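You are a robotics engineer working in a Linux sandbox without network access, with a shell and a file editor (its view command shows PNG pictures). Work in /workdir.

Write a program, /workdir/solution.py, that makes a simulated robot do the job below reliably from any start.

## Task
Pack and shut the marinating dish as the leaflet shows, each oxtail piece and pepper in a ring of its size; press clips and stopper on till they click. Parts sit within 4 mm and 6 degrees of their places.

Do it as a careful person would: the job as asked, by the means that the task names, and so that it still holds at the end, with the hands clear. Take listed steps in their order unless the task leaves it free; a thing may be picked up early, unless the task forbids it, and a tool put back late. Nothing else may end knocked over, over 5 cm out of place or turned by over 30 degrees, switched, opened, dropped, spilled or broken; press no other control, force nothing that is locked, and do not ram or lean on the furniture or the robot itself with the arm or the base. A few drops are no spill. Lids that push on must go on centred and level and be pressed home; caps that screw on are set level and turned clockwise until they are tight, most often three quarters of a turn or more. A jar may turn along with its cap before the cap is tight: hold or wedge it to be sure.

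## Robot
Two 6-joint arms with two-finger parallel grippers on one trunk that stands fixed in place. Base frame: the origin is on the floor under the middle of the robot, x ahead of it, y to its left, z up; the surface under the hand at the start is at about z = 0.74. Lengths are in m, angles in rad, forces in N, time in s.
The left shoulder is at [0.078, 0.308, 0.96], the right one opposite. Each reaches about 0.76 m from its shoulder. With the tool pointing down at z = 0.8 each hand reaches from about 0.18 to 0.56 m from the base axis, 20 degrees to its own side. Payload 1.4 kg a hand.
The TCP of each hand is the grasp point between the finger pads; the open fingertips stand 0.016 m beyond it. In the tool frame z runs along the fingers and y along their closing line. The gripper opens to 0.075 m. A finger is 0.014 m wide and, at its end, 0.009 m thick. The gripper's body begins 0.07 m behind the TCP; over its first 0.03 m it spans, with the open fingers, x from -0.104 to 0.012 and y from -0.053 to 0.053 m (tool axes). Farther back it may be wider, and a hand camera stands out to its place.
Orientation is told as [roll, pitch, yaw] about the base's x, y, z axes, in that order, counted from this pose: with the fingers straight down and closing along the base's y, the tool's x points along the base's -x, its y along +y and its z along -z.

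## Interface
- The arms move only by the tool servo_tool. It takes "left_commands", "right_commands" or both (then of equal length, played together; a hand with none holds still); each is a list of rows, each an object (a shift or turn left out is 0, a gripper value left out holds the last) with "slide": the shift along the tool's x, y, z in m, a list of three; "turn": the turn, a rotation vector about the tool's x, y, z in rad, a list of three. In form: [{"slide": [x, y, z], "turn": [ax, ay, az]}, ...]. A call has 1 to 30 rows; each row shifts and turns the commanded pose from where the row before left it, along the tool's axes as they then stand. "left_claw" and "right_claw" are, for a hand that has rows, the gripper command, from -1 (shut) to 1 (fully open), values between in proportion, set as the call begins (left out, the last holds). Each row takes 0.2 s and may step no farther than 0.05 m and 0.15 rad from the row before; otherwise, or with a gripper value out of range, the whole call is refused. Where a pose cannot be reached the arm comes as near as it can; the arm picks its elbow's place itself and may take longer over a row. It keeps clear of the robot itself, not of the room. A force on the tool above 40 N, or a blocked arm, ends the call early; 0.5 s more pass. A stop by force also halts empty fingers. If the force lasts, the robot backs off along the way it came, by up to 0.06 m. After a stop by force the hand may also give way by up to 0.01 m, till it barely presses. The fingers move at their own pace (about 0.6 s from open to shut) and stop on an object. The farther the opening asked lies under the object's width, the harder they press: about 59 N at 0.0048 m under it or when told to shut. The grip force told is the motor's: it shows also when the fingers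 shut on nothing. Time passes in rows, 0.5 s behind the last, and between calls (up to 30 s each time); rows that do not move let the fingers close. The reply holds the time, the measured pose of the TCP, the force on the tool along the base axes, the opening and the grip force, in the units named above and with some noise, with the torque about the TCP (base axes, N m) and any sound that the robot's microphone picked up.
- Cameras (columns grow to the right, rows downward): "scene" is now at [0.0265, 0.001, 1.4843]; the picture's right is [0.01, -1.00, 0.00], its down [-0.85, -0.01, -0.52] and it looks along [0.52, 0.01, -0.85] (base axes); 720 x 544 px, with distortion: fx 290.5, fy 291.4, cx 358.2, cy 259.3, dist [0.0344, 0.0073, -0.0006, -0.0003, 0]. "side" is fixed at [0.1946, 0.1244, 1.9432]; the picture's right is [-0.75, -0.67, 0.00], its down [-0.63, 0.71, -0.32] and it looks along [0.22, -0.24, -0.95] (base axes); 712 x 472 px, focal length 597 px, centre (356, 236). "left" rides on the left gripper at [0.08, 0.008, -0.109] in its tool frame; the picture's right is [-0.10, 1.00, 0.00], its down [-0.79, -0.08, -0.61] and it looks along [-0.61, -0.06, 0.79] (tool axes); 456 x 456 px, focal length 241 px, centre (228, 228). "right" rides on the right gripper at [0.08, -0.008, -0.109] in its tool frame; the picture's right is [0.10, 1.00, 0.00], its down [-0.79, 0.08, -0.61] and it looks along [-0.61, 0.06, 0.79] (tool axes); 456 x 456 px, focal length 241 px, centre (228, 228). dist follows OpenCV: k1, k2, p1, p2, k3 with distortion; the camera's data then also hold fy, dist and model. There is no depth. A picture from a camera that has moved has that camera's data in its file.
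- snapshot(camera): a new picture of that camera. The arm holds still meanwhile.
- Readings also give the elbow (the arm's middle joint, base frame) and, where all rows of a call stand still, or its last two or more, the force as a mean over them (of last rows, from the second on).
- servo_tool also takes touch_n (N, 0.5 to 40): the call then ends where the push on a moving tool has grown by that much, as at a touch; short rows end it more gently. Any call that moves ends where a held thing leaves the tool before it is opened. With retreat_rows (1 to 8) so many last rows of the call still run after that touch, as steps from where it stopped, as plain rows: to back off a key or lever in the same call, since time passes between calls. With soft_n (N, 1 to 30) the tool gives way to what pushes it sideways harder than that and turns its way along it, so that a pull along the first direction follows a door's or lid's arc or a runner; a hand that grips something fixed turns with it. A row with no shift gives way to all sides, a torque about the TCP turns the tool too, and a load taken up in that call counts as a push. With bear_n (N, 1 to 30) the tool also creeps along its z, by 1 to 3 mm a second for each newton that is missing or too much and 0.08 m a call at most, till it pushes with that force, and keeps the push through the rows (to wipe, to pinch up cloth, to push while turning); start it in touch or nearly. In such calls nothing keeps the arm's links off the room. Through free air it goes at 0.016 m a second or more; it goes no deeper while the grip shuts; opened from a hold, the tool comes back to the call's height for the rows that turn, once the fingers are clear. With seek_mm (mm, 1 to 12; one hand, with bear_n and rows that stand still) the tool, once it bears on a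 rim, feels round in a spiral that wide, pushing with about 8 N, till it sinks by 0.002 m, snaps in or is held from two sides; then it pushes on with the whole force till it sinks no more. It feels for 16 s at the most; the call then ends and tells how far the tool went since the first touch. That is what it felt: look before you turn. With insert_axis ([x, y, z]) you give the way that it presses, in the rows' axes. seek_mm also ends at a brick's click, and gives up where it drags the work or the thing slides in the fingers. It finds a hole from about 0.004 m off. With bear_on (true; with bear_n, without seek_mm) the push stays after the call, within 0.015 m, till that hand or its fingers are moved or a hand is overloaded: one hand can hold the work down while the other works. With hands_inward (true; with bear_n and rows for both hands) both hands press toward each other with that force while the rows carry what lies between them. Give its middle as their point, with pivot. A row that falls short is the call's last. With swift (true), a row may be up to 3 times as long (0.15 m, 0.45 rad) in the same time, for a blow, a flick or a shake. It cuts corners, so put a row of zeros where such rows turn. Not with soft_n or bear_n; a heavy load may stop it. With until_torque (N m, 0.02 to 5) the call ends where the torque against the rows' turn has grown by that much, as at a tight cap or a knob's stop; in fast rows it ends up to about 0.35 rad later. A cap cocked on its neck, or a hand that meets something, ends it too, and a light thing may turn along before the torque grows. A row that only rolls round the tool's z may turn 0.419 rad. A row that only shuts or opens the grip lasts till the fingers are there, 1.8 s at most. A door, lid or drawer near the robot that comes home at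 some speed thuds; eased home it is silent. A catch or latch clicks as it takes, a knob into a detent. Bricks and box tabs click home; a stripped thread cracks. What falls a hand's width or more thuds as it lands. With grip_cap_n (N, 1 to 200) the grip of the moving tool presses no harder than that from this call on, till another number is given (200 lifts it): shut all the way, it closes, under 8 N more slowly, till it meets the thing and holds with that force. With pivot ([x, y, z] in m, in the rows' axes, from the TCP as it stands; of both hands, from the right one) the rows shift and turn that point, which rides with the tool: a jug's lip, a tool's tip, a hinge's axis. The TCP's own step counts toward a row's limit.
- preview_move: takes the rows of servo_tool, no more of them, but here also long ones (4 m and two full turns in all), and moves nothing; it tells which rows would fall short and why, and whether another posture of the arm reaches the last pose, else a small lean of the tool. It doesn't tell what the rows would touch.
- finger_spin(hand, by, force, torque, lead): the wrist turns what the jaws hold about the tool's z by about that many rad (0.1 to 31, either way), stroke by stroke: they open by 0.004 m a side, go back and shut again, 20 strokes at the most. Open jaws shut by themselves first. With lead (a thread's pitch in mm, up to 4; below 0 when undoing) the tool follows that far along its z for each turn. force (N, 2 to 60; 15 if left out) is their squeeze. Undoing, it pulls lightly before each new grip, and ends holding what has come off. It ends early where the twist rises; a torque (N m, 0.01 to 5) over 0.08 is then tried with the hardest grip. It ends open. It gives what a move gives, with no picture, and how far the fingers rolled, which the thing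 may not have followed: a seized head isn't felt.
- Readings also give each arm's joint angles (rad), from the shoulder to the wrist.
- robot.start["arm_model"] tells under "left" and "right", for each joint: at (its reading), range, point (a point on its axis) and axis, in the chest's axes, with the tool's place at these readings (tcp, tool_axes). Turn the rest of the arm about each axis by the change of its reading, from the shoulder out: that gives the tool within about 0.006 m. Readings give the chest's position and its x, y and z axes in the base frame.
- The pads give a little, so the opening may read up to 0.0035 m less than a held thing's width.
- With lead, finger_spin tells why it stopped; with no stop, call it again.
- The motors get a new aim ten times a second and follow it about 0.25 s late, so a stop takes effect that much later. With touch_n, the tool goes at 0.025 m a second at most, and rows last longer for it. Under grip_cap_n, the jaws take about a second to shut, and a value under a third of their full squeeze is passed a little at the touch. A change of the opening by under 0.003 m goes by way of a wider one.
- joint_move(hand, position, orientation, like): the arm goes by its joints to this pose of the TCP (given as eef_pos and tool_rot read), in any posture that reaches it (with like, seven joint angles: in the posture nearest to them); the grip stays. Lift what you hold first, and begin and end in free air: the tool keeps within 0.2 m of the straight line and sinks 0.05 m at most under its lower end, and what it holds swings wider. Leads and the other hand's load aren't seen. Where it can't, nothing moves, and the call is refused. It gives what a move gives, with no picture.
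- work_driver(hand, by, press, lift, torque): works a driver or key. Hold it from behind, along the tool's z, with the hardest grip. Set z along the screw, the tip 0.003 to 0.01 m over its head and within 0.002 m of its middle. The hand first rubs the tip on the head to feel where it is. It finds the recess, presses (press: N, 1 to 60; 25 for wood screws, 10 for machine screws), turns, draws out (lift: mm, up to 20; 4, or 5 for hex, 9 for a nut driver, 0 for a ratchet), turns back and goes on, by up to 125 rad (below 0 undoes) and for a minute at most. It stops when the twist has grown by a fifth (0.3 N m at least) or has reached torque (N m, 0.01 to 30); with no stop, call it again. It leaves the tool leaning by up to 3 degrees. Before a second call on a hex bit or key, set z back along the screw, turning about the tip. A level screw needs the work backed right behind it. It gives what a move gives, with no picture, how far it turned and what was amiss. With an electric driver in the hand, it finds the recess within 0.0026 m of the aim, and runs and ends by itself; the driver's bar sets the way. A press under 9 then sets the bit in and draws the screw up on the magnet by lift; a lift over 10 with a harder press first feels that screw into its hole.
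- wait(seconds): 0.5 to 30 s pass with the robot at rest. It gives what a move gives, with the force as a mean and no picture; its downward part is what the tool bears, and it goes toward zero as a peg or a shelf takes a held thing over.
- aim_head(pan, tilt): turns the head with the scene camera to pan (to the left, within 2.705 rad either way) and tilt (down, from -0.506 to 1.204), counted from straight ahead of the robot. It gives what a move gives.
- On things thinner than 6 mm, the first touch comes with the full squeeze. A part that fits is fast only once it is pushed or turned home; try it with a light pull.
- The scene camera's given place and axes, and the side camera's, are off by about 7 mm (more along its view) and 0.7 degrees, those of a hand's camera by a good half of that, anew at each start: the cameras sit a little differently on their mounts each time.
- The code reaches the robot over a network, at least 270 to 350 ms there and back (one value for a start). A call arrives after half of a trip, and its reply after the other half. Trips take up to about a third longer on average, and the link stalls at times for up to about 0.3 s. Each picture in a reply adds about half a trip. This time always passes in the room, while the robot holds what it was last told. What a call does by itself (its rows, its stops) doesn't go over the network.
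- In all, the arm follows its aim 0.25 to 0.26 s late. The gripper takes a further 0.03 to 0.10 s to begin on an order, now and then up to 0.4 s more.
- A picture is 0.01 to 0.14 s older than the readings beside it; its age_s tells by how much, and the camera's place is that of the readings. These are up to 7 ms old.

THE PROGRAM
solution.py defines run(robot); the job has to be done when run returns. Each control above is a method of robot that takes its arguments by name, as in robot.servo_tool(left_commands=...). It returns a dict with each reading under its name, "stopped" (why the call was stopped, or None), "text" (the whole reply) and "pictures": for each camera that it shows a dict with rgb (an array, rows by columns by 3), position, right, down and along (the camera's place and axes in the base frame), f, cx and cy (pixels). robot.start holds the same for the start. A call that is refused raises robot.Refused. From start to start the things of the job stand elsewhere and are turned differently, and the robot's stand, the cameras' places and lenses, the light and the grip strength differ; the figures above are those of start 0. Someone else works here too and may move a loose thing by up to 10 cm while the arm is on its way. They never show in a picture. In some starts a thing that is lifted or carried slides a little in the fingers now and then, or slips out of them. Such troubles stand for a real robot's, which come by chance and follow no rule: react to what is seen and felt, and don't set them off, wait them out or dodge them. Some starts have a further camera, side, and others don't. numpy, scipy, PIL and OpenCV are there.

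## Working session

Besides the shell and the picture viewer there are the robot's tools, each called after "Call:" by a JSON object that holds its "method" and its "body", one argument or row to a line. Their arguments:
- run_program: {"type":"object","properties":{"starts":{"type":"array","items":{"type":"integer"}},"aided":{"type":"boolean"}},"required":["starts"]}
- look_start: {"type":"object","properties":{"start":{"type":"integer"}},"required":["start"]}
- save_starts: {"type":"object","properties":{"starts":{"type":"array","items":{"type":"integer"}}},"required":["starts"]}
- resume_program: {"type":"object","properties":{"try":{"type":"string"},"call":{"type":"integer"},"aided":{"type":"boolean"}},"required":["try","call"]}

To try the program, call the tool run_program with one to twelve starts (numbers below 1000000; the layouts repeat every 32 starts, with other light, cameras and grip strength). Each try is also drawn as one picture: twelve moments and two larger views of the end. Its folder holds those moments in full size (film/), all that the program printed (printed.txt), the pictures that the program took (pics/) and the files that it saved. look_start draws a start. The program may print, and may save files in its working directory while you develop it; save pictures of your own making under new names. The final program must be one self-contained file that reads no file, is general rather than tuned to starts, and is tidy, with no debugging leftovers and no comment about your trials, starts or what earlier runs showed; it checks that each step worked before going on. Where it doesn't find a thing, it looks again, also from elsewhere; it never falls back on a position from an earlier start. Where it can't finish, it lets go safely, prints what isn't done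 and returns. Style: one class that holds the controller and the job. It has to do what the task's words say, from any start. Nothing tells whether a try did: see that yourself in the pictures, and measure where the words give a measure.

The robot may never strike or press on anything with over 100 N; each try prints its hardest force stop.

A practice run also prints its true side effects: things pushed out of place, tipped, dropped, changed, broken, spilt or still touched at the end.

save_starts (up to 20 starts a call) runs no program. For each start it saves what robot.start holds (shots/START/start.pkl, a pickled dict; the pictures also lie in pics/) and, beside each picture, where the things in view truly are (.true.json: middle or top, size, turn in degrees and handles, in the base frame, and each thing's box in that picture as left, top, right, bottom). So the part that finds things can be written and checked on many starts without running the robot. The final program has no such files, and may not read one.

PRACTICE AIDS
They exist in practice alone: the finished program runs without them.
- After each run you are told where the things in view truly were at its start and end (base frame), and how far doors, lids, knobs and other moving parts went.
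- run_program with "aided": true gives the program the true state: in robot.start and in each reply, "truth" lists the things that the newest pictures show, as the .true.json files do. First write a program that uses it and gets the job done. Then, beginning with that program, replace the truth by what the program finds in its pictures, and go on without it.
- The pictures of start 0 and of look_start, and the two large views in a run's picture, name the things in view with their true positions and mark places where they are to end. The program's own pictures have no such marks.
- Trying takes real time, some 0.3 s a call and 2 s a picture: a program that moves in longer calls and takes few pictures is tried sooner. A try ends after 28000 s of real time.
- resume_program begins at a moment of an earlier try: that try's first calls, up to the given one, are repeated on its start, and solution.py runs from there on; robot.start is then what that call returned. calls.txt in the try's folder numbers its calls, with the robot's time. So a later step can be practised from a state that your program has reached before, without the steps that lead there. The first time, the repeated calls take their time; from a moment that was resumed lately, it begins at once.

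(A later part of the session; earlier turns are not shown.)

```bash
cd /workdir/dev; cat dv.py sv.py ox1.py p8.py feas.py feas2.py; ls ../runs | tail -20; df -h /workdir; free -g
```

```text
from sol import *
import pickle,glob,json,time,sys
np.set_printoptions(precision=3,suppress=True,linewidth=170)
KINDS={'clip':CLIP,'dish':DISH,'rack':RACK,'lid':LID,'pepper':PEPPER,'small':SMALL,'large':LARGE,'stopper':STOPPER}
def kindof(t): return next((v for k,v in KINDS.items() if k in t['name']),None)
def tpose(t): return upright(*t['centre'][:2],t['foot_top_z'][0],t['yaw']*DEG)
def rundir(run): return (glob.glob(f'/workdir/runs/{run}') or sorted(glob.glob(f'/workdir/runs/{run}*')))[0]
def load(run,n='log'):
    L=pickle.load(open(rundir(run)+f'/{n}.pkl','rb'))
    if n=='log':
        for _,_,x in L:
            for p in x.get('pictures',{}).values():
                if p['rgb'].ndim<3: p['rgb']=cv2.imdecode(p['rgb'],1)
    return L
def save(im,n='m'): cv2.imwrite(f'/workdir/dev/img/{n}.png',np.ascontiguousarray(im[...,::-1]))
def T4(c): T=shift(*c[0]);T[:3,:3]=c[1];return T
def mmdeg(x): return np.r_[x[:3]/MM,x[3:6]/DEG].round(1)
def draw(view,items,sc=2,crop=None,label=''):
    im=cv2.resize(view.rgb,None,fx=sc,fy=sc,interpolation=cv2.INTER_CUBIC)
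    h=cv2.resize(view.hidden,None,fx=sc,fy=sc,interpolation=cv2.INTER_NEAREST)>0
    im[h]=(im[h]*0.7+np.array([0,0,50])).astype(np.uint8)
    for n,(kind,pose) in enumerate(items):
        for _,_,S in kind.layers:
            for p in outline(S,pose,view,3/sc*1.5)[1]:
                if abs(p).max()<2000: cv2.circle(im,tuple(((p+.5)*sc-.5).round().astype(int).tolist()),0 if sc<3 else 1,[(0,255,0),(255,255,0),(255,0,255)][n%3],-1)
    if crop is not None:
        c,r=crop;c=np.clip(np.array(c),r,np.array(view.rgb.shape[1::-1])-r).astype(int);im=im[(c[1]-r)*sc:(c[1]+r)*sc,(c[0]-r)*sc:(c[0]+r)*sc].copy()
    cv2.putText(im,str(label),(2,12),0,0.42,(0,0,0),3);cv2.putText(im,str(label),(2,12),0,0.42,(255,255,0));return im
def grid(ims,n):
    h=max(i.shape[0] for i in ims);w=max(i.shape[1] for i in ims);M=np.zeros((h*((len(ims)+n-1)//n),w*n,3),np.uint8)
    for k,i in enumerate(ims): M[k//n*h:k//n*h+i.shape[0],k%n*w:k%n*w+i.shape[1]]=i
    return M
def views(run,L=None):
    L=L or load(run);V={}
    for k,(n,kw,r) in enumerate(L):
        if 'camera_pose' in kw:
            v=View(r['pictures'][kw['camera']],kw['camera_pose']);v.hidden=np.unpackbits(kw['hidden']).reshape(456,456);v.tag=kw.get('tag');v.items=[(next(K for K in (*KINDS.values(),TRAY) if K.name==a),b) for a,b in kw.get('items',[])];v.truth=r.get('truth');v.tool=kw['tool'];v.k=k;v.hand=kw['camera'];V[k]=v
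    return V
def shape_fit(model,g,sig,obs,sched=(6,4,3,2,2),psig=(.01,.01,1e-4,1e-4,1e-4,.1)):
    # obs: list of [pose, views]; model(g)->layers
    g=np.array(g,float);g0=g.copy();n=len(g)
    for reach in sched:
        M=[]
        for oi,(pose,vs) in enumerate(obs):
            for v in vs:
                for li,(col,least,S) in enumerate(model(g)):
                    X,uv,nr=outline(S,pose,v,3)
                    if not len(X): continue
                    ok=v.shows(uv)&v.shows(uv+3*nr)&v.shows(uv-3*nr)
                    if ok.sum()<5: continue
                    X,uv,nr=X[ok],uv[ok],nr[ok];off,fall=edges(v.colour(col),uv,nr,reach);k=fall>least
                    W=np.vstack(S);D=[]
                    # express each point by its two hull corners
                    A=np.vstack([(i+o,j+o) for s,o in zip(S,np.cumsum([0]+[len(s) for s in S])) if v.local(apply(pose,s))[:,2].min()>.01 for h in [cv2.convexHull(v.pixels(apply(pose,s)).astype(np.float32),returnPoints=False)[:,0]] for i,j in zip(h,np.roll(h,-1))])
                    d=W[A[:,1]]-W[A[:,0]];t=np.clip(((X[:,None]-W[A[:,0]])*d).sum(-1)/((d*d).sum(-1)+1e-12),0,1);e=np.linalg.norm(W[A[:,0]]+d*t[...,None]-X[:,None],axis=-1).argmin(1)
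                    M.append((oi,li,v,A[e][k],t[np.arange(len(X)),e][k,None],(uv+nr*off[:,None])[k],nr[k]))
        def res(z):
            W=[np.vstack(S) for _,_,S in model(z[:n])];P=[o[0]@step(z[n+6*i:n+6*i+6]*MM) for i,o in enumerate(obs)]
            return np.concatenate([(z[:n]-g0)/sig,z[n:]*MM/np.tile(psig,len(obs))]+[((v.pixels(apply(P[oi],W[li][A[:,0]]*(1-t)+W[li][A[:,1]]*t))-uv)*nr).sum(1) for oi,li,v,A,t,uv,nr in M])
        r=least_squares(res,np.r_[g,np.zeros(6*len(obs))],loss='cauchy',f_scale=max(reach/4,.6),max_nfev=10);g=r.x[:n]
        for i,o in enumerate(obs): o[0]=o[0]@step(r.x[n+6*i:n+6*i+6]*MM)
    print('g',g.round(1),'med',np.median(abs(r.fun)).round(2),len(r.fun));return g
# sv.py RUN k1 k2 ... : show logged hand pictures with what was fitted
from dv import *
L=load(sys.argv[1]);V=views(sys.argv[1],L);ims=[]
for a in sys.argv[2:]:
    k=int(a)
    if k in V: ims.append(draw(V[k],V[k].items,2,label=k)[:600,60:852])
    else:
        k=max(i for i in range(k+1) if L[i][2].get('pictures'))
        ims.append(draw(V[k],V[k].items,2,label=k)[:600,60:852] if k in V else cv2.resize(list(L[k][2]['pictures'].values())[0]['rgb'][120:420,200:596],None,fx=2,fy=2,interpolation=cv2.INTER_CUBIC))
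save(grid(ims,min(len(ims),2 if len(ims)<5 else 3)))
from dv import *
def tp(t): return tpose(t)@turn(2,math.pi/2)
def collect():
    OBS=[];VS=[]
    for run in ('019_start9','019_start11','019_start20'):
        L=load(run);V=views(run,L);T={}
        for _,_,r in L:
            for t in r.get('truth') or []: T[t['name'],tuple(t['centre'])]=t
        T=list(T.values());rack=[t for t in T if kindof(t) is RACK][0]
        ks=sorted(V);cal=ks[-1]
        # offset of the program's frame, from the head's sight of the rack
        p=[r for n,kw,r in L if kw.get('camera')=='scene'][1]['pictures']['scene'];v=View(p,camera_of(p))
        off=(fit(RACK,v,search(RACK,v,tpose(rack),.03,np.arange(-4,5,2)*DEG,.002),[.01,.01,1e-4,1e-4,1e-4,.1],(3,2,2)).pose-tpose(rack))[:3,3];print(run,off,len(ks))
        for k in ks[-28:]:
            v=V[k];v.camera=shift(*-off)@v.camera;v.run=run;n=0
            for q in T:
                if kindof(q) in OXTAIL and v.shows(v.pixels(apply(tp(q),lathe((26,32),(26,0))))).mean()>.95 and np.linalg.norm(v.camera[:3,3]-tp(q)[:3,3])<.24:
                    d=v.camera[:3,3]-tp(q)[:3,3]
                    if d[2]>.62*np.linalg.norm(d): OBS.append((kindof(q).name,tp(q),len(VS),q['foot_top_z'][0]>.742));n+=1
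            if n: VS.append(v)
    return OBS,VS
if __name__=='__main__':
    OBS,VS=collect();pickle.dump((OBS,VS),open('oxobs.pkl','wb'))
    g=np.arange(-42,42.1,.4)*MM;ims=[]
    for K in OXTAIL:
        O=[o for o in OBS if o[0]==K.name];print(K.name,len(O))
        def dirn(o): d=apply(np.linalg.inv(o[1]),VS[o[2]].camera[:3,3]);return math.atan2(d[1],d[0]),math.atan2(math.hypot(d[0],d[1]),d[2]-.032)
        O.sort(key=lambda o:dirn(o)[0])
        for o in [O[i] for i in np.linspace(0,len(O)-1,27 if K is SMALL else 9).astype(int)]:
            v=VS[o[2]];px=v.pixels(apply(o[1],np.dstack(np.meshgrid(g,-g,32*MM)).reshape(-1,3))).reshape(len(g),len(g),2)
            im=cv2.remap(v.rgb,px.astype(np.float32),None,cv2.INTER_CUBIC);cv2.drawMarker(im,(105,105),(0,255,0),markerSize=8);cv2.putText(im,'%d %d'%tuple(np.array(dirn(o))/DEG),(2,12),0,.45,(255,255,0));ims.append(im)
    save(grid(ims,9))
def tp(t):
    P=tpose(t);return P@turn(2,math.pi/2) if kindof(t) in (CLIP,LARGE,SMALL) else P
_fit=fit;_last=[None]
def fit(*a,**k):
    _last[0]=_fit(*a,**k);return _last[0]
def f1(x): return '['+' '.join('%.1f'%v for v in np.ravel(x))+']'
class Dev(DishPacker):
    def note(s,*a):
        s.f.write(f"{len(s.robot.log)-1} {s.state['time_s']:.0f}s "+' '.join(map(str,a))+'\n');s.f.flush()
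    def true(s,kind,pose):
        c=[t for t in s.robot.truth or [] if kindof(t) is kind or (kind in OXTAIL and kindof(t) in OXTAIL)]
        t=min(c,key=lambda t:apart(tp(t),pose)) if c else None
        return t if t and apart(tp(t),pose)<.08 else None
    def err(s,kind,pose):
        t=s.true(kind,pose)
        if not t: return ''
        return 'err'+f1(np.r_[(pose[:3,3]-tp(t)[:3,3])/MM,wrap(heading(pose)-heading(tp(t)),math.pi)/DEG])+(' WRONGSIZE' if kindof(t) is not kind else '')
    def rel(s,c):
        t=s.true(c.thing.kind,c.thing.pose);h=c.site.host and s.true(c.site.host.kind,c.site.host.pose)
        if not(t and h): return ''
        H=tp(h);H=H@turn(2,math.pi*round(wrap(heading(c.site.host.pose)-heading(H))/math.pi))
        e=between(H@c.site.offset@turn(2,c.spin),tp(t));y=wrap(heading(tp(t))-heading(H@c.site.offset@turn(2,c.spin)),math.pi)
        P=np.linalg.solve(H@c.site.offset@turn(2,c.spin),tp(t))
        return 'TRUE'+f1(np.r_[P[:3,3]/MM,y/DEG])+f" tilt {t['tilt']}"
    def call(s,name,**k):
        r=super().call(name,**k)
        if r.get('heard') or r.get('stopped') or 'out of reach' in r['text']: s.note('  !!',r.get('heard',''),r.get('stopped') or '',*[l[:200] for l in r['text'].split('\n') if 'reach' in l])
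        return r
    def look(s,h):
        v=super().look(h);s.robot.log[-1][1].update(camera_pose=v.camera,tool=v.tool,hidden=np.packbits(v.hidden),tag='',items=[]);v.items=s.robot.log[-1][1]['items'];return v
    def sg(s):
        g=_last[0];return f'sup {g.support:.2f} seen {g.seen:.2f} h{g.holes}'
    def locate(s,view,thing,*a,**k):
        p=super().locate(view,thing,*a,**k);q=_last[0].pose
        if hasattr(view,'items'): view.items.append((thing.kind.name,q))
        s.note('   locate',thing.kind.name,'NONE' if p is None else '',s.sg(),'moved',f1(mmdeg(between(thing.pose,q))),s.err(thing.kind,q));return p
    def check_hold(s,h,view):
        arm=s.arms[h];b=arm.in_hand.copy();super().check_hold(h,view);q=arm.holds.pose;view.items.append((arm.holds.kind.name,q))
        s.note('   hold',s.sg(),'gap %.1f'%(s.gap(h)/MM),'moved',f1(mmdeg(between(b,arm.in_hand))),s.err(arm.holds.kind,q))
    def calibrate(s,h):
        super().calibrate(h);s.note('calibrated',h,f1(s.arms[h].errors[:6]/DEG),f1(mmdeg(s.arms[h].errors[6:12])),f1(mmdeg(s.arms[h].errors[12:18])))
    def survey(s):
        v=super().survey();s.note('survey',len(s.things),' '.join(f'{t.kind.name[:4]}{s.err(t.kind,t.pose)[3:]}' for t in s.things if not t.seat and t.kind is not TRAY));return v
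    def plan(s,*a):
        t=_tm.process_time();c=super().plan(*a);g=c.grip
        s.note('PLAN',c.thing.kind.name,f1(c.thing.pose[:3,3]/MM),c.hand,'seat' if c.site.final else 'REST',f1(c.site.pose()[:3,3]/MM),f'cost {c.cost:.1f} w{g.width} face {c.facing/DEG:.0f} tilt {c.tilt/DEG:.0f} spin {c.spin/DEG:.0f}',f'skew {g.skew/DEG:.0f} roll {g.roll/DEG:.0f}' if g.plain else '','cpu %.1f'%(_tm.process_time()-t));return c
    def st(s,h): return f"F{f1(s.state[h+'_contact_force'])} lag{f1((s.arms[h].aim[:3,3]-s.reading(h)[:3,3])/MM)}"
    def lower(s,h,goal,heights):
        m=super().lower(h,goal,heights);s.note('  lower',f1(np.array(heights)/MM),'miss',f1(m/MM),s.st(h));return m
    def press(s,h,*a,**k):
        T=s.tool(h);r=super().press(h,*a,**k);s.note('  press',a,k,'went',f1((s.tool(h)-T)[:3,3]/MM),s.st(h));return r
    def take(s,c):
        r=super().take(c);s.note(' take',r,'gap %.1f'%(s.gap(c.hand)/MM));return r
    def take_aim(s,c,*a,**k):
        g=super().take_aim(c,*a,**k);s.note('  aim: tool off',f1(mmdeg(between(g,s.tool(c.hand)))),'world',f1((s.tool(c.hand)-g)[:3,3]/MM),s.rel(c));return g
    def sits(s,kind,miss):
        r=super().sits(kind,miss);s.note('  sits',r,f1(mmdeg(miss)));return r
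    def confirm(s,c):
        try: super().confirm(c)
        finally: s.note(' CONFIRM',c.thing.kind.name,bool(c.thing.seat),s.rel(c))
_init=Setback.__init__
def run(robot):
    r=Logged(robot);s=Dev(r);s.f=open('notes.txt','w')
    def init(e,*a): _init(e,*a);s.note('SETBACK',*a)
    Setback.__init__=init
    try: s.probe() if hasattr(s,'probe') else s.run()
    finally:
        for n,k,x in r.log:
            for p in x.get('pictures',{}).values(): p['rgb']=cv2.imencode('.png',p['rgb'])[1]
        r.save();s.note('END')
def probe(s):
    s.call("aim_head", pan=-0.12, tilt=1.0);s.survey();s.calibrate('left');rng=np.random.default_rng(0)
    for t in s.all(SMALL)+s.all(LARGE)[:2]:
        seen=[]
        for i in range(9 if t.kind is SMALL else 5):
            try:
                P,c=s.viewpoints('left',apply(t.pose,t.hull()),.02)
                d=(P@s.arms['left'].mount)[:,:3,3]-t.pose[:3,3];r=np.linalg.norm(d,axis=1);d/=r[:,None]
                c=c*.15+r*10+sum(3*np.exp(-((d-e)**2).sum(1)/.08) for e in seen);j=c.argmin();seen.append(d[j])
                s.travel('left',P[j],WIDEST);s.look('left')
            except Setback: pass
Dev.probe=probe
# offline: survey on stored scene pictures, then plan the whole job
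from dv import *
S=pickle.load(open('scenes.pkl','rb'))
def tp(t):
    P=tpose(t);return P@turn(2,math.pi/2) if kindof(t) in (CLIP,LARGE,SMALL) else P
class R:
    def __init__(s,p): s.p=p;s.start=pickle.load(open('/workdir/shots/0/start.pkl','rb'))
    def snapshot(s,camera): return {'pictures':{'scene':s.p}}
class P(DishPacker):
    def park(s,h): pass
    def survey(s):
        if not hasattr(s,'v'): s.v=super().survey()
        return s.v
for n,p,T in S:
    if len(sys.argv)>2 and n[-2:] not in sys.argv[2:]: continue
    s=P(R(p));t0=time.time();s.survey();o=[]
    for t in T:
        K=kindof(t);c=min(s.all(K),key=lambda a:apart(a.pose,tp(t)),default=None)
        if c is None or apart(c.pose,tp(t))>.032 or (K in(DISH,RACK,LID,CLIP) and abs(wrap(heading(c.pose)-heading(tp(t)),math.pi))>K.swing): o.append('BAD '+K.name)
    print(n[-2:],len(s.things),'%.1fs'%(time.time()-t0),*o,end=' ')
    if sys.argv[1]=='plan':
      for kind,host,offs,depth in STEPS:
        print('|',end='')
        for it in range(10):
            filled=[t.seat.offset for t in s.all(kind) if t.seat]
            seats=[Site(s.one(host),o,depth,True) for o in offs if not any(o is f for f in filled)]
            if not seats or not s.loose(kind): break
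            try: c=s.plan(s.loose(kind),seats)
            except Setback:
                print('FAIL',kind.name,[t.pose[:2,3].round(2).tolist() for t in s.loose(kind)],end=' ')
                for t,q in zip(s.loose(kind),seats): t.seat=q;t.pose=q.pose()
                break
            print(f"{c.hand[0]}{'' if c.site.final else '>'}{c.cost:.1f}/{c.tilt/DEG:.0f}",end=' ')
            c.thing.pose=c.site.pose()@turn(2,c.spin)
            if c.site.final: c.thing.seat=c.site
    print('%.0fs'%(time.time()-t0))
# offline: plan the whole job on the 32 layouts, from the true places
from dv import *
def tp(t):
    P=tpose(t);return P@turn(2,math.pi/2) if kindof(t) in (CLIP,LARGE,SMALL) else P
class R:
    def __init__(s,st): s.start=st
class V:
    def __init__(s,P): s.P=P
    def chart(s,c,h):
        if c=='white': return np.zeros(CHART.shape[:2],np.uint8)
        f=(CHART[...,0]>max(.17,s.P.one(DISH).pose[0,3]-.17))&(CHART[...,0]<s.P.one(DISH).pose[0,3]+.25)&(CHART[...,1]>-.6)&(CHART[...,1]<.45)
        f=f.astype(np.uint8)
        for t in s.P.things: cv2.fillConvexPoly(f,cv2.convexHull(np.rint((apply(t.pose,t.hull())[:,:2]-CHART[0,0,:2])/CELL).astype(np.int32)),0)
        return f
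    def pixels(s,p): return p
    def on_level(s,p,h): return p
class P(DishPacker):
    def survey(s): return V(s)
for n in map(int,sys.argv[1:]):
    st=pickle.load(open(f'/workdir/shots/{n}/start.pkl','rb'));T={}
    for f in glob.glob(f'/workdir/shots/{n}/pics/*.true.json'):
        j=json.load(open(f));j=j if isinstance(j,list) else j.get('things',j)
        for t in j: T[t['name'],tuple(t['centre'])]=t
    s=P(R(st));t0=time.time();s.things=[Thing(kindof(t),tp(t)) for t in T.values() if kindof(t)]
    on=[t for t in s.all(*OXTAIL) if t.pose[2,3]>.742]
    if on: s.things.append(Thing(TRAY,upright(*np.mean([t.pose[:2,3] for t in on],0),TABLE-.012,math.pi/2)))
    D=s.one(DISH).pose
    s.leaflets=[Block(shift(D[0,3]+.25,D[1,3],TABLE)@turn(1,31*DEG)@shift(0.05,0,0.15),np.array([0.05,0.21,0.15]))]
    print(n,end=' ')
    for kind,host,offs,depth in STEPS:
        print('|',end='')
        for it in range(10):
            filled=[t.seat.offset for t in s.all(kind) if t.seat]
            seats=[Site(s.one(host),o,depth,True) for o in offs if not any(o is f for f in filled)]
            if not seats or not s.loose(kind): break
            try: c=s.plan(s.loose(kind),seats)
            except Setback:
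                print('FAIL',kind.name,[t.pose[:2,3].round(2).tolist() for t in s.loose(kind)],end=' ')
                for t,q in zip(s.loose(kind),seats): t.seat=q;t.pose=q.pose()
                break
            print(f"{c.hand[0]}{'' if c.site.final else '>'}{'*%.0f,%.0f:'%(c.grip.skew/DEG,c.grip.roll/DEG) if c.grip.plain else ''}{c.cost:.0f}/{c.tilt/DEG:.0f}",end=' ')
            c.thing.pose=c.site.pose()@turn(2,c.spin)
            if c.site.final: c.thing.seat=c.site
    print('%.0fs'%(time.time()-t0))
014_start11
014_start21
015_start32
015_start35
015_start39
015_start40
015_start42
015_start47
015_start48
015_start49
015_start56
015_start62
016_start0
017_start16
017_start21
018_start16
018_start21
019_start11
019_start20
019_start9
Filesystem      Size  Used Avail Use% Mounted on
/dev/vda        252G  3.2G   79G   4% /
               total        used        free      shared  buff/cache   available
Mem:               3           0           2           0           0           3
Swap:              0           0           0
```

```bash
cd /workdir; ls runs/018_start21 runs/018_start21/film | head -40; cat runs/018_start21/notes.txt | cut -c1-190 | head -150
```

```text
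runs/018_start21:
calls.txt
film
film.png
log.pkl
notes.txt
pics
printed.txt
solution.py

runs/018_start21/film:
00_0s.png
01_44s.png
02_81s.png
03_132s.png
04_188s.png
05_265s.png
06_379s.png
07_512s.png
08_661s.png
09_776s.png
10_831s.png
11_836s.png
4 11s survey 17 rack[-8.3 6.2 0.0 -0.3] lid[-5.0 16.8 -0.0 0.1] dish[-5.9 14.9 -0.0 -0.4] pepp[-8.4 8.6 0.0 -87.9] pepp[-9.6 9.4 0.0 -51.2] larg[-4.3 3.0 0.0 -5.9] larg[-4.6 5.7 -0.0 -8.8] l
5 11s survey 17 dish[-5.9 14.9 -0.0 -0.4] rack[-8.3 6.2 0.0 -0.3] lid[-5.0 16.8 -0.0 0.1] pepp[-8.4 8.6 0.0 -87.9] pepp[-9.6 9.4 0.0 -51.2] larg[-4.3 3.0 0.0 -5.9] larg[-4.6 2.8 0.0 -7.5] la
19 56s survey 17 dish[-5.9 14.9 -0.0 -0.4] rack[-8.3 6.2 0.0 -0.3] lid[-5.0 16.8 -0.0 0.1] pepp[-8.4 8.6 0.0 -87.9] pepp[-9.6 9.4 0.0 -51.2] larg[-4.6 2.8 0.0 -7.5] larg[-4.3 3.0 0.0 -5.9] l
19 56s calibrated left [-0.1 -0.0 -0.3 -3.7 -1.0 1.6] [-25.2 3.3 1.5 0.0 0.1 -0.0] [-0.1 1.0 -1.4 0.3 0.0 -0.1]
19 56s PLAN rack [440.7 206.2 740.0] left seat [289.1 -85.1 746.0] cost 0.3 w10 face 180 tilt 8 spin 0  cpu 0.2
21 66s    locate rack  sup 0.96 seen 0.52 h33 moved [0.5 -0.4 -0.6 0.2 0.3 0.3] err[-8.0 6.7 -0.6 0.1]
24 73s   lower [36.0 13.0 0.0] miss [-0.5 -0.3 -0.9] F[0.0 0.0 0.3] lag[-0.5 -1.1 -3.4]
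26 77s  take True gap 11.2
28 81s    hold sup 0.74 seen 0.45 h31 gap 11.2 moved [-0.9 0.3 -0.3 0.3 0.4 0.1] err[-6.9 5.1 2.3 -0.3]
30 84s    hold sup 0.57 seen 0.45 h30 gap 11.2 moved [0.0 -0.0 -0.1 -0.2 -0.1 0.0] err[-8.4 4.1 3.7 -0.5]
30 84s    locate dish  sup 0.94 seen 0.25 h0 moved [-11.6 3.1 0.1 -0.1 -0.2 -0.0] err[-9.0 3.3 0.1 -0.4]
30 84s   aim: tool off [60.4 -35.9 -91.3 0.9 0.1 0.1] world [-35.8 71.9 82.6] TRUE[72.0 38.0 79.0 0.0] tilt 1
33 91s   lower [70.0 59.0] miss [0.4 -0.3 2.0] F[0.2 -0.6 -0.1] lag[0.5 -1.2 -0.1]
34 93s   lower [42.0] miss [-0.0 -0.1 0.4] F[0.9 -0.7 -0.1] lag[0.5 -1.1 -0.5]
36 98s   lower [12.0 -3.0] miss [0.5 -1.2 6.0] F[0.4 0.5 1.8] lag[-0.2 0.8 -7.1]
40 106s    locate dish  sup 0.79 seen 1.00 h0 moved [-0.2 -2.1 1.3 -0.3 0.5 0.0] err[-7.0 3.1 1.3 -0.3]
40 106s    locate rack  sup 0.90 seen 1.00 h25 moved [-0.9 2.7 0.4 0.8 -0.2 0.2] err[-7.8 4.3 1.7 -0.1]
40 106s   sits True [-0.9 2.7 0.4 0.8 -0.2 0.2]
40 106s  CONFIRM rack True TRUE[-2.0 2.0 0.0 0.0] tilt 0
43 117s survey 17 dish[-7.0 3.1 -0.0 -0.3] lid[-5.0 16.8 -0.0 0.1] pepp[-8.4 8.6 0.0 -87.9] pepp[-9.6 9.4 0.0 -51.2] larg[-4.6 2.8 0.0 -7.5] larg[-4.3 3.0 0.0 -5.9] larg[-4.6 5.7 -0.0 -8.8] 
59 167s survey 17 dish[-7.0 3.1 -0.0 -0.3] lid[-5.0 16.8 -0.0 0.1] pepp[-8.4 8.6 0.0 -87.9] pepp[-9.6 9.4 0.0 -51.2] larg[-4.3 3.0 0.0 -5.9] larg[-4.6 2.8 0.0 -7.5] larg[-4.6 5.7 -0.0 -8.8] 
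59 167s calibrated right [0.3 0.3 0.3 0.1 0.4 -1.1] [0.5 10.1 2.8 0.0 0.4 0.0] [-6.4 1.0 -2.6 -0.5 -0.1 -0.1]
59 167s PLAN pepper [490.4 53.4 740.0] left seat [285.4 -61.8 753.5] cost 1.5 w31 face 255 tilt 0 spin 60  cpu 0.3
61 176s    locate pepper  sup 0.92 seen 0.98 h0 moved [-5.4 2.4 0.1 -0.0 0.0 -0.0] err[-4.1 7.3 0.1 -51.2]
61 176s    locate pepper  sup 0.82 seen 0.98 h0 moved [-3.3 2.3 0.1 0.0 -0.0 0.0] err[-4.6 7.0 0.1 -87.9]
64 183s   lower [36.0 13.0 0.0] miss [-1.8 0.6 -0.8] F[-1.9 1.1 0.0] lag[0.0 0.9 -2.2]
66 188s  take True gap 28.2
68 191s    hold sup 0.68 seen 0.58 h0 gap 28.2 moved [-1.6 1.3 -0.7 -0.0 -0.0 -0.0] err[-4.3 4.3 0.7 -51.6]
68 191s    locate rack  sup 0.95 seen 0.55 h33 moved [-0.2 -0.6 1.3 -0.6 0.5 -0.1] err[-7.0 4.1 1.7 -0.2]
68 191s   aim: tool off [-1.0 1.1 -69.0 0.0 0.0 0.0] world [1.1 1.1 69.0] TRUE[1.4 -0.4 70.0 52.0] tilt 1
70 197s   lower [52.0 15.0] miss [0.1 -0.7 0.0] F[0.8 -0.7 0.4] lag[-1.5 0.1 -4.1]
71 197s    hold sup 0.58 seen 0.58 h0 gap 28.2 moved [-0.6 0.1 0.0 -0.0 -0.0 -0.0] err[-4.1 4.4 0.6 -51.7]
71 197s    locate rack  sup 0.83 seen 0.38 h36 moved [-0.2 0.4 0.9 -0.5 0.5 -0.0] err[-7.4 3.9 1.3 -0.2]
71 197s   aim: tool off [0.1 -0.9 -15.4 -0.0 -0.0 0.1] world [0.9 -0.9 15.4] TRUE[1.2 1.9 16.0 52.0] tilt 1
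73 201s   lower [11.0 -3.0] miss [0.6 -0.9 1.8] F[-1.3 0.5 0.6] lag[-1.7 0.2 -5.3]
76 205s    locate rack  sup 0.93 seen 0.54 h38 moved [-0.8 2.1 1.4 -0.5 0.5 -0.3] err[-8.5 3.1 1.8 -0.5]
76 205s    locate pepper  sup 0.80 seen 0.98 h0 moved [2.1 -0.7 -0.1 -0.0 0.0 -0.0] err[-8.6 4.8 1.5 -52.5]
76 205s   sits True [2.1 -0.7 -0.1 -0.0 0.0 -0.0]
76 205s  CONFIRM pepper True TRUE[0.9 0.5 0.0 52.0] tilt 0
76 205s PLAN pepper [431.4 54.0 740.0] right seat [283.3 -134.9 753.2] cost 1.4 w31 face 300 tilt 0 spin 60  cpu 0.1
80 221s    locate pepper  sup 0.82 seen 0.98 h0 moved [-1.5 -2.7 -0.0 -0.0 0.0 -0.0] err[-3.7 9.9 -0.0 -87.9]
80 221s    locate dish NONE sup 0.95 seen 0.06 h0 moved [6.3 8.9 -0.0 0.0 0.0 -0.3] err[-17.5 8.3 -0.0 -1.1]
80 221s    locate stopper  sup 0.92 seen 0.98 h0 moved [-3.7 -0.3 -0.1 -0.0 0.0 0.0] err[-2.8 10.5 -0.1 30.1]
83 228s   lower [36.0 13.0 0.0] miss [-0.8 -0.5 -2.9] F[1.2 0.7 1.1] lag[0.3 0.9 -1.4]
85 233s  take True gap 28.1
87 236s    hold sup 0.74 seen 0.53 h0 gap 28.1 moved [0.4 -2.2 -0.4 0.0 0.0 -0.0] err[-2.5 10.0 -1.0 -88.1]
87 236s    locate rack  sup 0.94 seen 0.79 h28 moved [7.6 -3.9 -0.7 -0.1 -0.1 0.3] err[-4.5 10.7 -0.3 -0.2]
87 236s   aim: tool off [5.8 4.6 -71.6 -0.0 0.0 0.1] world [-3.2 -5.9 71.6] TRUE[1.3 7.7 72.0 88.0] tilt 1
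89 242s   lower [52.0 15.0] miss [0.2 1.6 0.7] F[-0.1 -0.4 0.3] lag[-0.8 -1.5 -2.3]
90 242s    hold sup 0.70 seen 0.52 h0 gap 28.1 moved [-0.0 -0.1 -0.2 0.0 0.0 0.0] err[-3.4 10.3 -0.9 -88.5]
90 242s    locate rack  sup 0.90 seen 0.75 h23 moved [-0.6 -0.0 -0.3 0.0 -0.1 -0.0] err[-4.5 10.1 0.1 -0.2]
90 242s   aim: tool off [-2.4 -0.2 -15.2 -0.1 0.0 -0.0] world [0.4 2.3 15.2] TRUE[0.5 -0.9 16.0 88.0] tilt 1
92 247s   lower [11.0 -3.0] miss [0.4 0.6 1.5] F[0.6 0.4 2.9] lag[0.1 -1.1 -2.9]
95 250s    locate rack  sup 0.93 seen 0.78 h26 moved [0.2 0.3 -0.4 0.1 -0.1 0.1] err[-4.8 10.3 -0.0 -0.2]
95 250s    locate pepper  sup 0.85 seen 0.98 h0 moved [0.6 -0.2 -0.1 -0.0 -0.0 0.0] err[-5.3 10.7 -0.3 -88.2]
95 250s   sits True [0.6 -0.2 -0.1 -0.0 -0.0 0.0]
95 250s  CONFIRM pepper True TRUE[-0.0 0.0 0.0 88.0] tilt 0
95 250s PLAN small oxtail [309.0 122.8 744.0] left seat [331.3 -91.9 752.8] cost 2.9 w44 face 210 tilt 16 spin 60  cpu 0.7
98 265s    locate small oxtail  sup 0.64 seen 0.98 h0 moved [-1.8 -1.3 0.1 -0.0 0.0 1.6] err[-4.7 4.1 0.1 30.8]
98 265s    locate dish  sup 0.91 seen 0.54 h0 moved [-6.4 1.7 1.5 -0.0 0.1 0.2] err[-6.9 2.7 1.5 -0.2]
98 265s    locate tray NONE sup 0.00 seen 0.00 h0 moved [-3.0 -3.0 -0.0 0.0 -0.0 -4.0] 
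98 265s    locate large oxtail NONE sup 0.44 seen 0.99 h0 moved [2.7 2.2 -0.1 -0.0 0.0 -1.0] err[-8.1 5.4 -0.1 -9.8]
98 265s    locate large oxtail NONE sup 0.42 seen 0.98 h0 moved [-0.5 2.5 -0.3 -0.0 -0.0 2.6] err[-9.7 4.3 -0.3 -5.9]
101 272s   lower [36.0 13.0 0.0] miss [-0.0 -0.4 0.4] F[-0.3 -0.6 0.7] lag[-0.4 -0.0 -1.6]
103 276s  take True gap 37.4
105 280s    hold sup 0.57 seen 0.72 h0 gap 37.4 moved [-0.5 0.4 -0.2 0.0 -0.0 0.0] err[-5.0 6.6 2.8 30.7]
105 280s    locate rack  sup 0.92 seen 0.40 h25 moved [-0.1 -0.3 1.4 -0.6 0.8 -0.4] err[-6.2 3.7 1.8 -0.4]
105 280s   aim: tool off [-19.1 1.7 -65.7 0.0 -0.1 0.1] world [1.4 1.2 68.4] TRUE[-0.5 1.9 67.0 -30.4] tilt 1
107 285s   lower [52.0 15.0] miss [0.1 -0.1 -1.0] F[0.1 0.7 -0.4] lag[-0.5 -1.4 -0.6]
108 285s    hold sup 0.55 seen 0.73 h0 gap 37.4 moved [-0.5 0.1 -0.4 0.0 -0.0 0.0] err[-4.3 6.3 2.0 30.7]
108 285s    locate rack  sup 0.80 seen 0.27 h22 moved [-0.2 0.7 1.4 -0.8 0.7 0.1] err[-7.0 3.5 1.8 -0.3]
108 285s   aim: tool off [-4.8 0.0 -12.6 0.0 -0.0 0.1] world [1.4 -0.1 13.4] TRUE[1.2 3.4 13.0 -30.4] tilt 1
110 289s   lower [11.0 -3.0] miss [-0.1 -0.9 2.9] F[-0.3 -0.4 0.7] lag[-0.3 -0.5 -3.2]
113 293s    locate rack  sup 0.84 seen 0.43 h23 moved [-0.3 -0.2 1.8 -0.7 0.8 -0.1] err[-6.7 3.2 2.2 -0.4]
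113 293s    locate small oxtail  sup 0.72 seen 0.98 h0 moved [0.9 1.5 0.0 -0.0 0.0 -8.7] err[-4.9 5.7 2.1 21.4]
113 293s   sits True [0.9 1.5 0.0 -0.0 0.0 -8.7]
113 293s  CONFIRM small oxtail True TRUE[2.0 4.6 0.0 -30.4] tilt 0
113 293s PLAN small oxtail [285.8 267.5 744.0] left seat [241.4 -98.5 754.0] cost 2.8 w41 face 195 tilt 8 spin 75  cpu 0.2
115 298s    locate small oxtail  sup 0.55 seen 0.98 h0 moved [-0.6 0.3 -0.1 -0.0 -0.0 1.3] err[-7.3 2.9 -0.1 27.2]
115 298s    locate tray  sup 1.00 seen 0.28 h0 moved [-0.5 3.0 -2.6 0.0 -0.2 -0.0] 
115 298s    locate large oxtail  sup 0.69 seen 0.54 h0 moved [2.1 -0.2 0.0 -0.0 0.0 25.3] err[-6.3 3.3 0.0 19.4]
115 298s    locate large oxtail  sup 0.51 seen 0.99 h0 moved [0.8 2.3 -0.3 0.0 -0.0 4.0] err[-9.2 5.6 -0.3 -4.5]
118 305s   lower [36.0 13.0 0.0] miss [0.9 -0.2 0.1] F[0.6 0.1 1.0] lag[-2.5 -0.5 -1.4]
120 310s  take True gap 36.5
122 314s    hold sup 0.66 seen 0.69 h0 gap 36.5 moved [-1.2 -1.5 -0.2 0.0 -0.0 0.0] err[-6.8 3.0 2.6 26.9]
122 314s    locate rack  sup 0.93 seen 0.79 h31 moved [-0.2 0.9 1.5 -0.5 0.7 0.0] err[-7.5 3.1 1.9 -0.4]
122 314s   aim: tool off [-12.2 2.6 -67.0 -0.2 0.0 0.0] world [3.6 2.5 68.0] TRUE[-2.5 -2.6 68.0 -27.4] tilt 1
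124 320s   lower [52.0 15.0] miss [-0.5 -0.0 0.5] F[0.4 0.6 -0.7] lag[-1.3 -0.7 -2.1]
125 320s    hold sup 0.64 seen 0.69 h0 gap 36.5 moved [-0.0 0.0 -0.6 0.0 -0.0 0.0] err[-7.3 2.3 2.0 26.9]
125 320s    locate rack  sup 0.84 seen 0.78 h20 moved [-0.1 -0.3 1.2 -0.6 0.6 0.1] err[-7.3 3.0 1.6 -0.3]
125 320s   aim: tool off [-1.2 0.1 -15.3 0.0 0.0 0.1] world [-0.7 0.1 15.4] TRUE[1.2 -0.8 15.0 -27.4] tilt 1
127 324s   lower [11.0 -3.0] miss [0.4 -0.1 2.9] F[-1.3 -0.5 2.4] lag[0.7 -0.1 -4.8]
130 329s    locate rack  sup 0.94 seen 0.78 h24 moved [-0.3 0.9 1.7 -0.5 0.7 -0.2] err[-8.1 2.6 2.1 -0.5]
130 329s    locate small oxtail  sup 0.60 seen 0.98 h0 moved [-0.2 0.7 0.1 0.0 0.0 -3.2] err[-9.0 1.2 2.4 22.8]
130 329s   sits True [-0.2 0.7 0.1 0.0 0.0 -3.2]
130 329s  CONFIRM small oxtail True TRUE[-0.8 -1.2 0.0 -26.4] tilt 0
130 329s PLAN large oxtail [321.7 336.3 740.0] left seat [246.6 -23.1 754.2] cost 3.0 w48 face 165 tilt -8 spin 75  cpu 2.0
132 336s    locate large oxtail  sup 0.64 seen 0.99 h0 moved [-0.5 0.8 -0.1 0.0 -0.0 7.9] err[-7.7 4.1 -0.1 1.8]
132 336s    locate tray  sup 0.99 seen 0.29 h0 moved [-0.3 3.2 -0.4 0.1 -0.3 -0.0] 
132 336s    locate large oxtail NONE sup 0.35 seen 0.99 h0 moved [3.3 -3.8 -0.0 -0.0 -0.0 1.6] err[-9.1 5.0 -0.0 -6.0]
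132 336s  take False gap 63.8
132 336s PLAN large oxtail [320.3 337.1 740.0] left seat [246.6 -23.1 754.2] cost 3.1 w55 face 90 tilt -8 spin 150  cpu 2.0
134 343s    locate large oxtail  sup 0.56 seen 0.99 h0 moved [0.4 -4.0 -0.0 0.0 -0.0 -9.8] err[-8.5 8.1 -0.0 -8.0]
134 343s    locate tray  sup 0.76 seen 0.46 h0 moved [3.1 -1.0 -1.5 -0.1 0.1 0.1] 
134 343s    locate large oxtail  sup 0.47 seen 0.99 h0 moved [3.1 -7.1 0.3 -0.0 -0.0 2.8] err[-10.3 8.1 0.3 -4.8]
137 350s   lower [36.0 13.0 0.0] miss [-0.1 1.4 0.5] F[-1.0 0.6 0.5] lag[-1.1 -0.9 -2.1]
139 355s  take True gap 50.7
141 359s    hold sup 0.36 seen 0.68 h0 gap 50.8 moved [-0.0 -0.0 -0.0 -0.0 0.0 0.0] err[-10.1 6.3 3.0 -9.1]
141 359s    locate rack  sup 0.56 seen 0.67 h13 moved [2.3 1.1 0.9 -0.1 0.6 0.0] err[-9.2 4.9 1.4 -0.4]
141 359s   aim: tool off [7.9 0.5 -69.1 -0.0 -0.1 0.1] world [2.8 -1.1 69.5] TRUE[-1.0 4.4 68.0 8.8] tilt 1
143 365s   lower [52.0 15.0] miss [-0.3 0.1 0.4] F[0.8 -1.3 -0.5] lag[-1.8 -1.0 -1.1]
144 365s    hold sup 0.39 seen 0.69 h0 gap 50.8 moved [-0.0 -0.0 -0.0 -0.0 0.0 0.0] err[-10.2 5.7 2.8 -9.1]
144 365s    locate rack  sup 0.74 seen 0.52 h9 moved [0.3 1.1 2.9 -0.7 -0.5 1.0] err[-10.3 5.2 3.3 0.6]
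144 365s   aim: tool off [0.5 1.7 -12.5 0.0 -0.1 0.1] world [2.2 0.7 12.4] TRUE[-0.6 0.8 14.0 8.8] tilt 1
146 369s   lower [11.0 -3.0] miss [-0.8 0.1 1.0] F[-0.5 0.0 0.9] lag[-1.6 -1.8 -1.9]
149 373s    locate rack  sup 0.91 seen 0.54 h10 moved [-0.3 0.7 3.1 -0.2 -0.9 -0.3] err[-10.9 4.9 3.5 0.4]
149 373s    locate large oxtail  sup 0.67 seen 0.99 h0 moved [0.8 1.8 -0.3 -0.0 0.0 0.0] err[-8.4 3.7 5.0 -8.4]
149 373s   sits True [0.8 1.8 -0.3 -0.0 0.0 0.0]
149 373s  CONFIRM large oxtail True TRUE[2.0 -0.9 0.0 8.8] tilt 0
149 373s PLAN large oxtail [302.8 197.6 744.0] left seat [318.7 -20.9 753.2] cost 2.8 w48 face 180 tilt 0 spin 300  cpu 1.2
151 379s    locate large oxtail  sup 0.56 seen 0.99 h0 moved [-1.6 0.9 -0.2 -0.0 -0.0 11.3] err[-10.6 3.9 -0.2 3.1]
151 379s    locate tray  sup 0.97 seen 0.61 h0 moved [-3.9 -0.0 -2.0 0.3 0.2 -0.1] 
154 386s   lower [36.0 13.0 0.0] miss [-0.9 -0.6 -0.4] F[0.1 -0.2 1.2] lag[-1.5 -0.9 -1.2]
156 391s  take True gap 41.5
158 394s    hold sup 0.57 seen 0.65 h0 gap 41.5 moved [0.1 -0.4 -0.7 0.0 -0.0 -0.0] err[-7.6 4.3 1.7 2.4]
158 394s    locate rack  sup 0.78 seen 0.71 h0 moved [-0.1 -9.4 1.7 -0.1 0.2 -1.0] err[-1.4 4.9 2.0 -0.7]
158 394s   aim: tool off [-6.5 -8.0 -65.8 -0.0 0.0 0.1] world [-8.3 3.2 66.0] TRUE[0.9 4.4 66.0 -1.6] tilt 1
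160 400s   lower [52.0 15.0] miss [1.8 -1.2 2.2] F[-0.9 0.8 0.3] lag[1.2 -0.6 -0.8]
161 400s    hold sup 0.54 seen 0.64 h0 gap 41.5 moved [-0.2 -0.1 -0.1 -0.0 -0.0 -0.0] err[-7.2 4.1 1.7 1.8]
161 400s    locate rack  sup 0.50 seen 0.62 h7 moved [-0.8 4.5 0.6 0.2 0.6 -1.0] err[-6.0 4.2 1.1 -1.7]
161 400s   aim: tool off [3.9 2.5 -18.9 -0.1 -0.1 0.1] world [5.0 -0.2 18.8] TRUE[6.3 -4.9 17.0 -0.6] tilt 1
163 404s   lower [11.0 -3.0] miss [-0.6 0.1 3.8] F[-1.4 0.7 1.4] lag[0.1 -1.9 -3.4]
166 408s    locate rack  sup 0.72 seen 0.66 h0 moved [0.9 -4.1 2.0 -0.1 0.1 1.1] err[-1.8 5.0 2.4 -0.5]
166 408s    locate large oxtail  sup 0.64 seen 0.99 h0 moved [-3.1 5.2 -0.3 -0.0 -0.0 3.4] err[-9.6 5.9 1.8 3.5]
166 408s   sits False [-3.1 5.2 -0.3 -0.0 -0.0 3.4]
166 408s  CONFIRM large oxtail False TRUE[3.0 -1.0 0.0 -0.6] tilt 0
166 408s PLAN large oxtail [323.4 -19.1 753.0] left seat [329.0 -21.4 753.2] cost 5.7 w48 face 165 tilt 0 spin 315  cpu 1.1
168 412s    locate large oxtail  sup 0.60 seen 0.99 h0 moved [-1.6 -0.6 -0.2 -0.0 -0.0 5.0] err[-10.4 4.4 -0.3 8.5]
168 412s    locate dish  sup 0.65 seen 0.59 h0 moved [-0.2 12.7 -0.9 1.4 1.6 -0.4] err[-14.8 3.8 -0.9 -1.2]
171 420s   lower [36.0 13.0 0.0] miss [0.4 -0.2 1.5] F[-2.8 3.6 1.4] lag[0.1 -0.2 -3.1]
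173 425s  take True gap 39.6
175 426s    hold sup 0.55 seen 0.60 h0 gap 39.6 moved [0.9 0.4 -1.1 -0.0 -0.0 0.0] err[-9.1 5.3 -0.5 7.1]
175 426s    locate rack  sup 0.52 seen 0.71 h15 moved [0.3 -7.8 1.2 -0.3 0.6 0.6] err[-6.7 5.2 1.5 -0.3]
175 426s   aim: tool off [-4.7 -6.0 -65.6 -0.1 0.0 0.1] world [-6.4 2.1 65.7] TRUE[-0.3 5.0 67.0 -8.0] tilt 1
177 432s   lower [52.0 15.0] miss [2.5 -1.5 1.0] F[-1.2 0.2 -0.7] lag[0.2 -0.5 -0.1]
178 432s    hold sup 0.56 seen 0.59 h0 gap 39.4 moved [-0.4 0.4 -0.4 -0.0 -0.0 0.0] err[-10.6 3.2 -0.5 6.5]
178 432s    locate rack  sup 0.49 seen 0.61 h7 moved [-1.4 -0.5 0.8 0.3 0.6 -1.5] err[-6.2 3.8 1.2 -1.8]
178 432s   aim: tool off [-0.1 -1.0 -16.3 -0.1 -0.0 0.1] world [-0.5 0.7 16.3] TRUE[4.6 -4.0 17.0 -7.0] tilt 1
180 436s   lower [11.0 -3.0] miss [0.1 0.0 1.4] F[0.5 1.8 0.9] lag[0.1 -0.9 -0.8]
183 440s    locate rack  sup 0.69 seen 0.65 h7 moved [0.5 0.5 1.0 0.6 0.2 -0.3] err[-6.6 4.2 1.4 -2.1]
```

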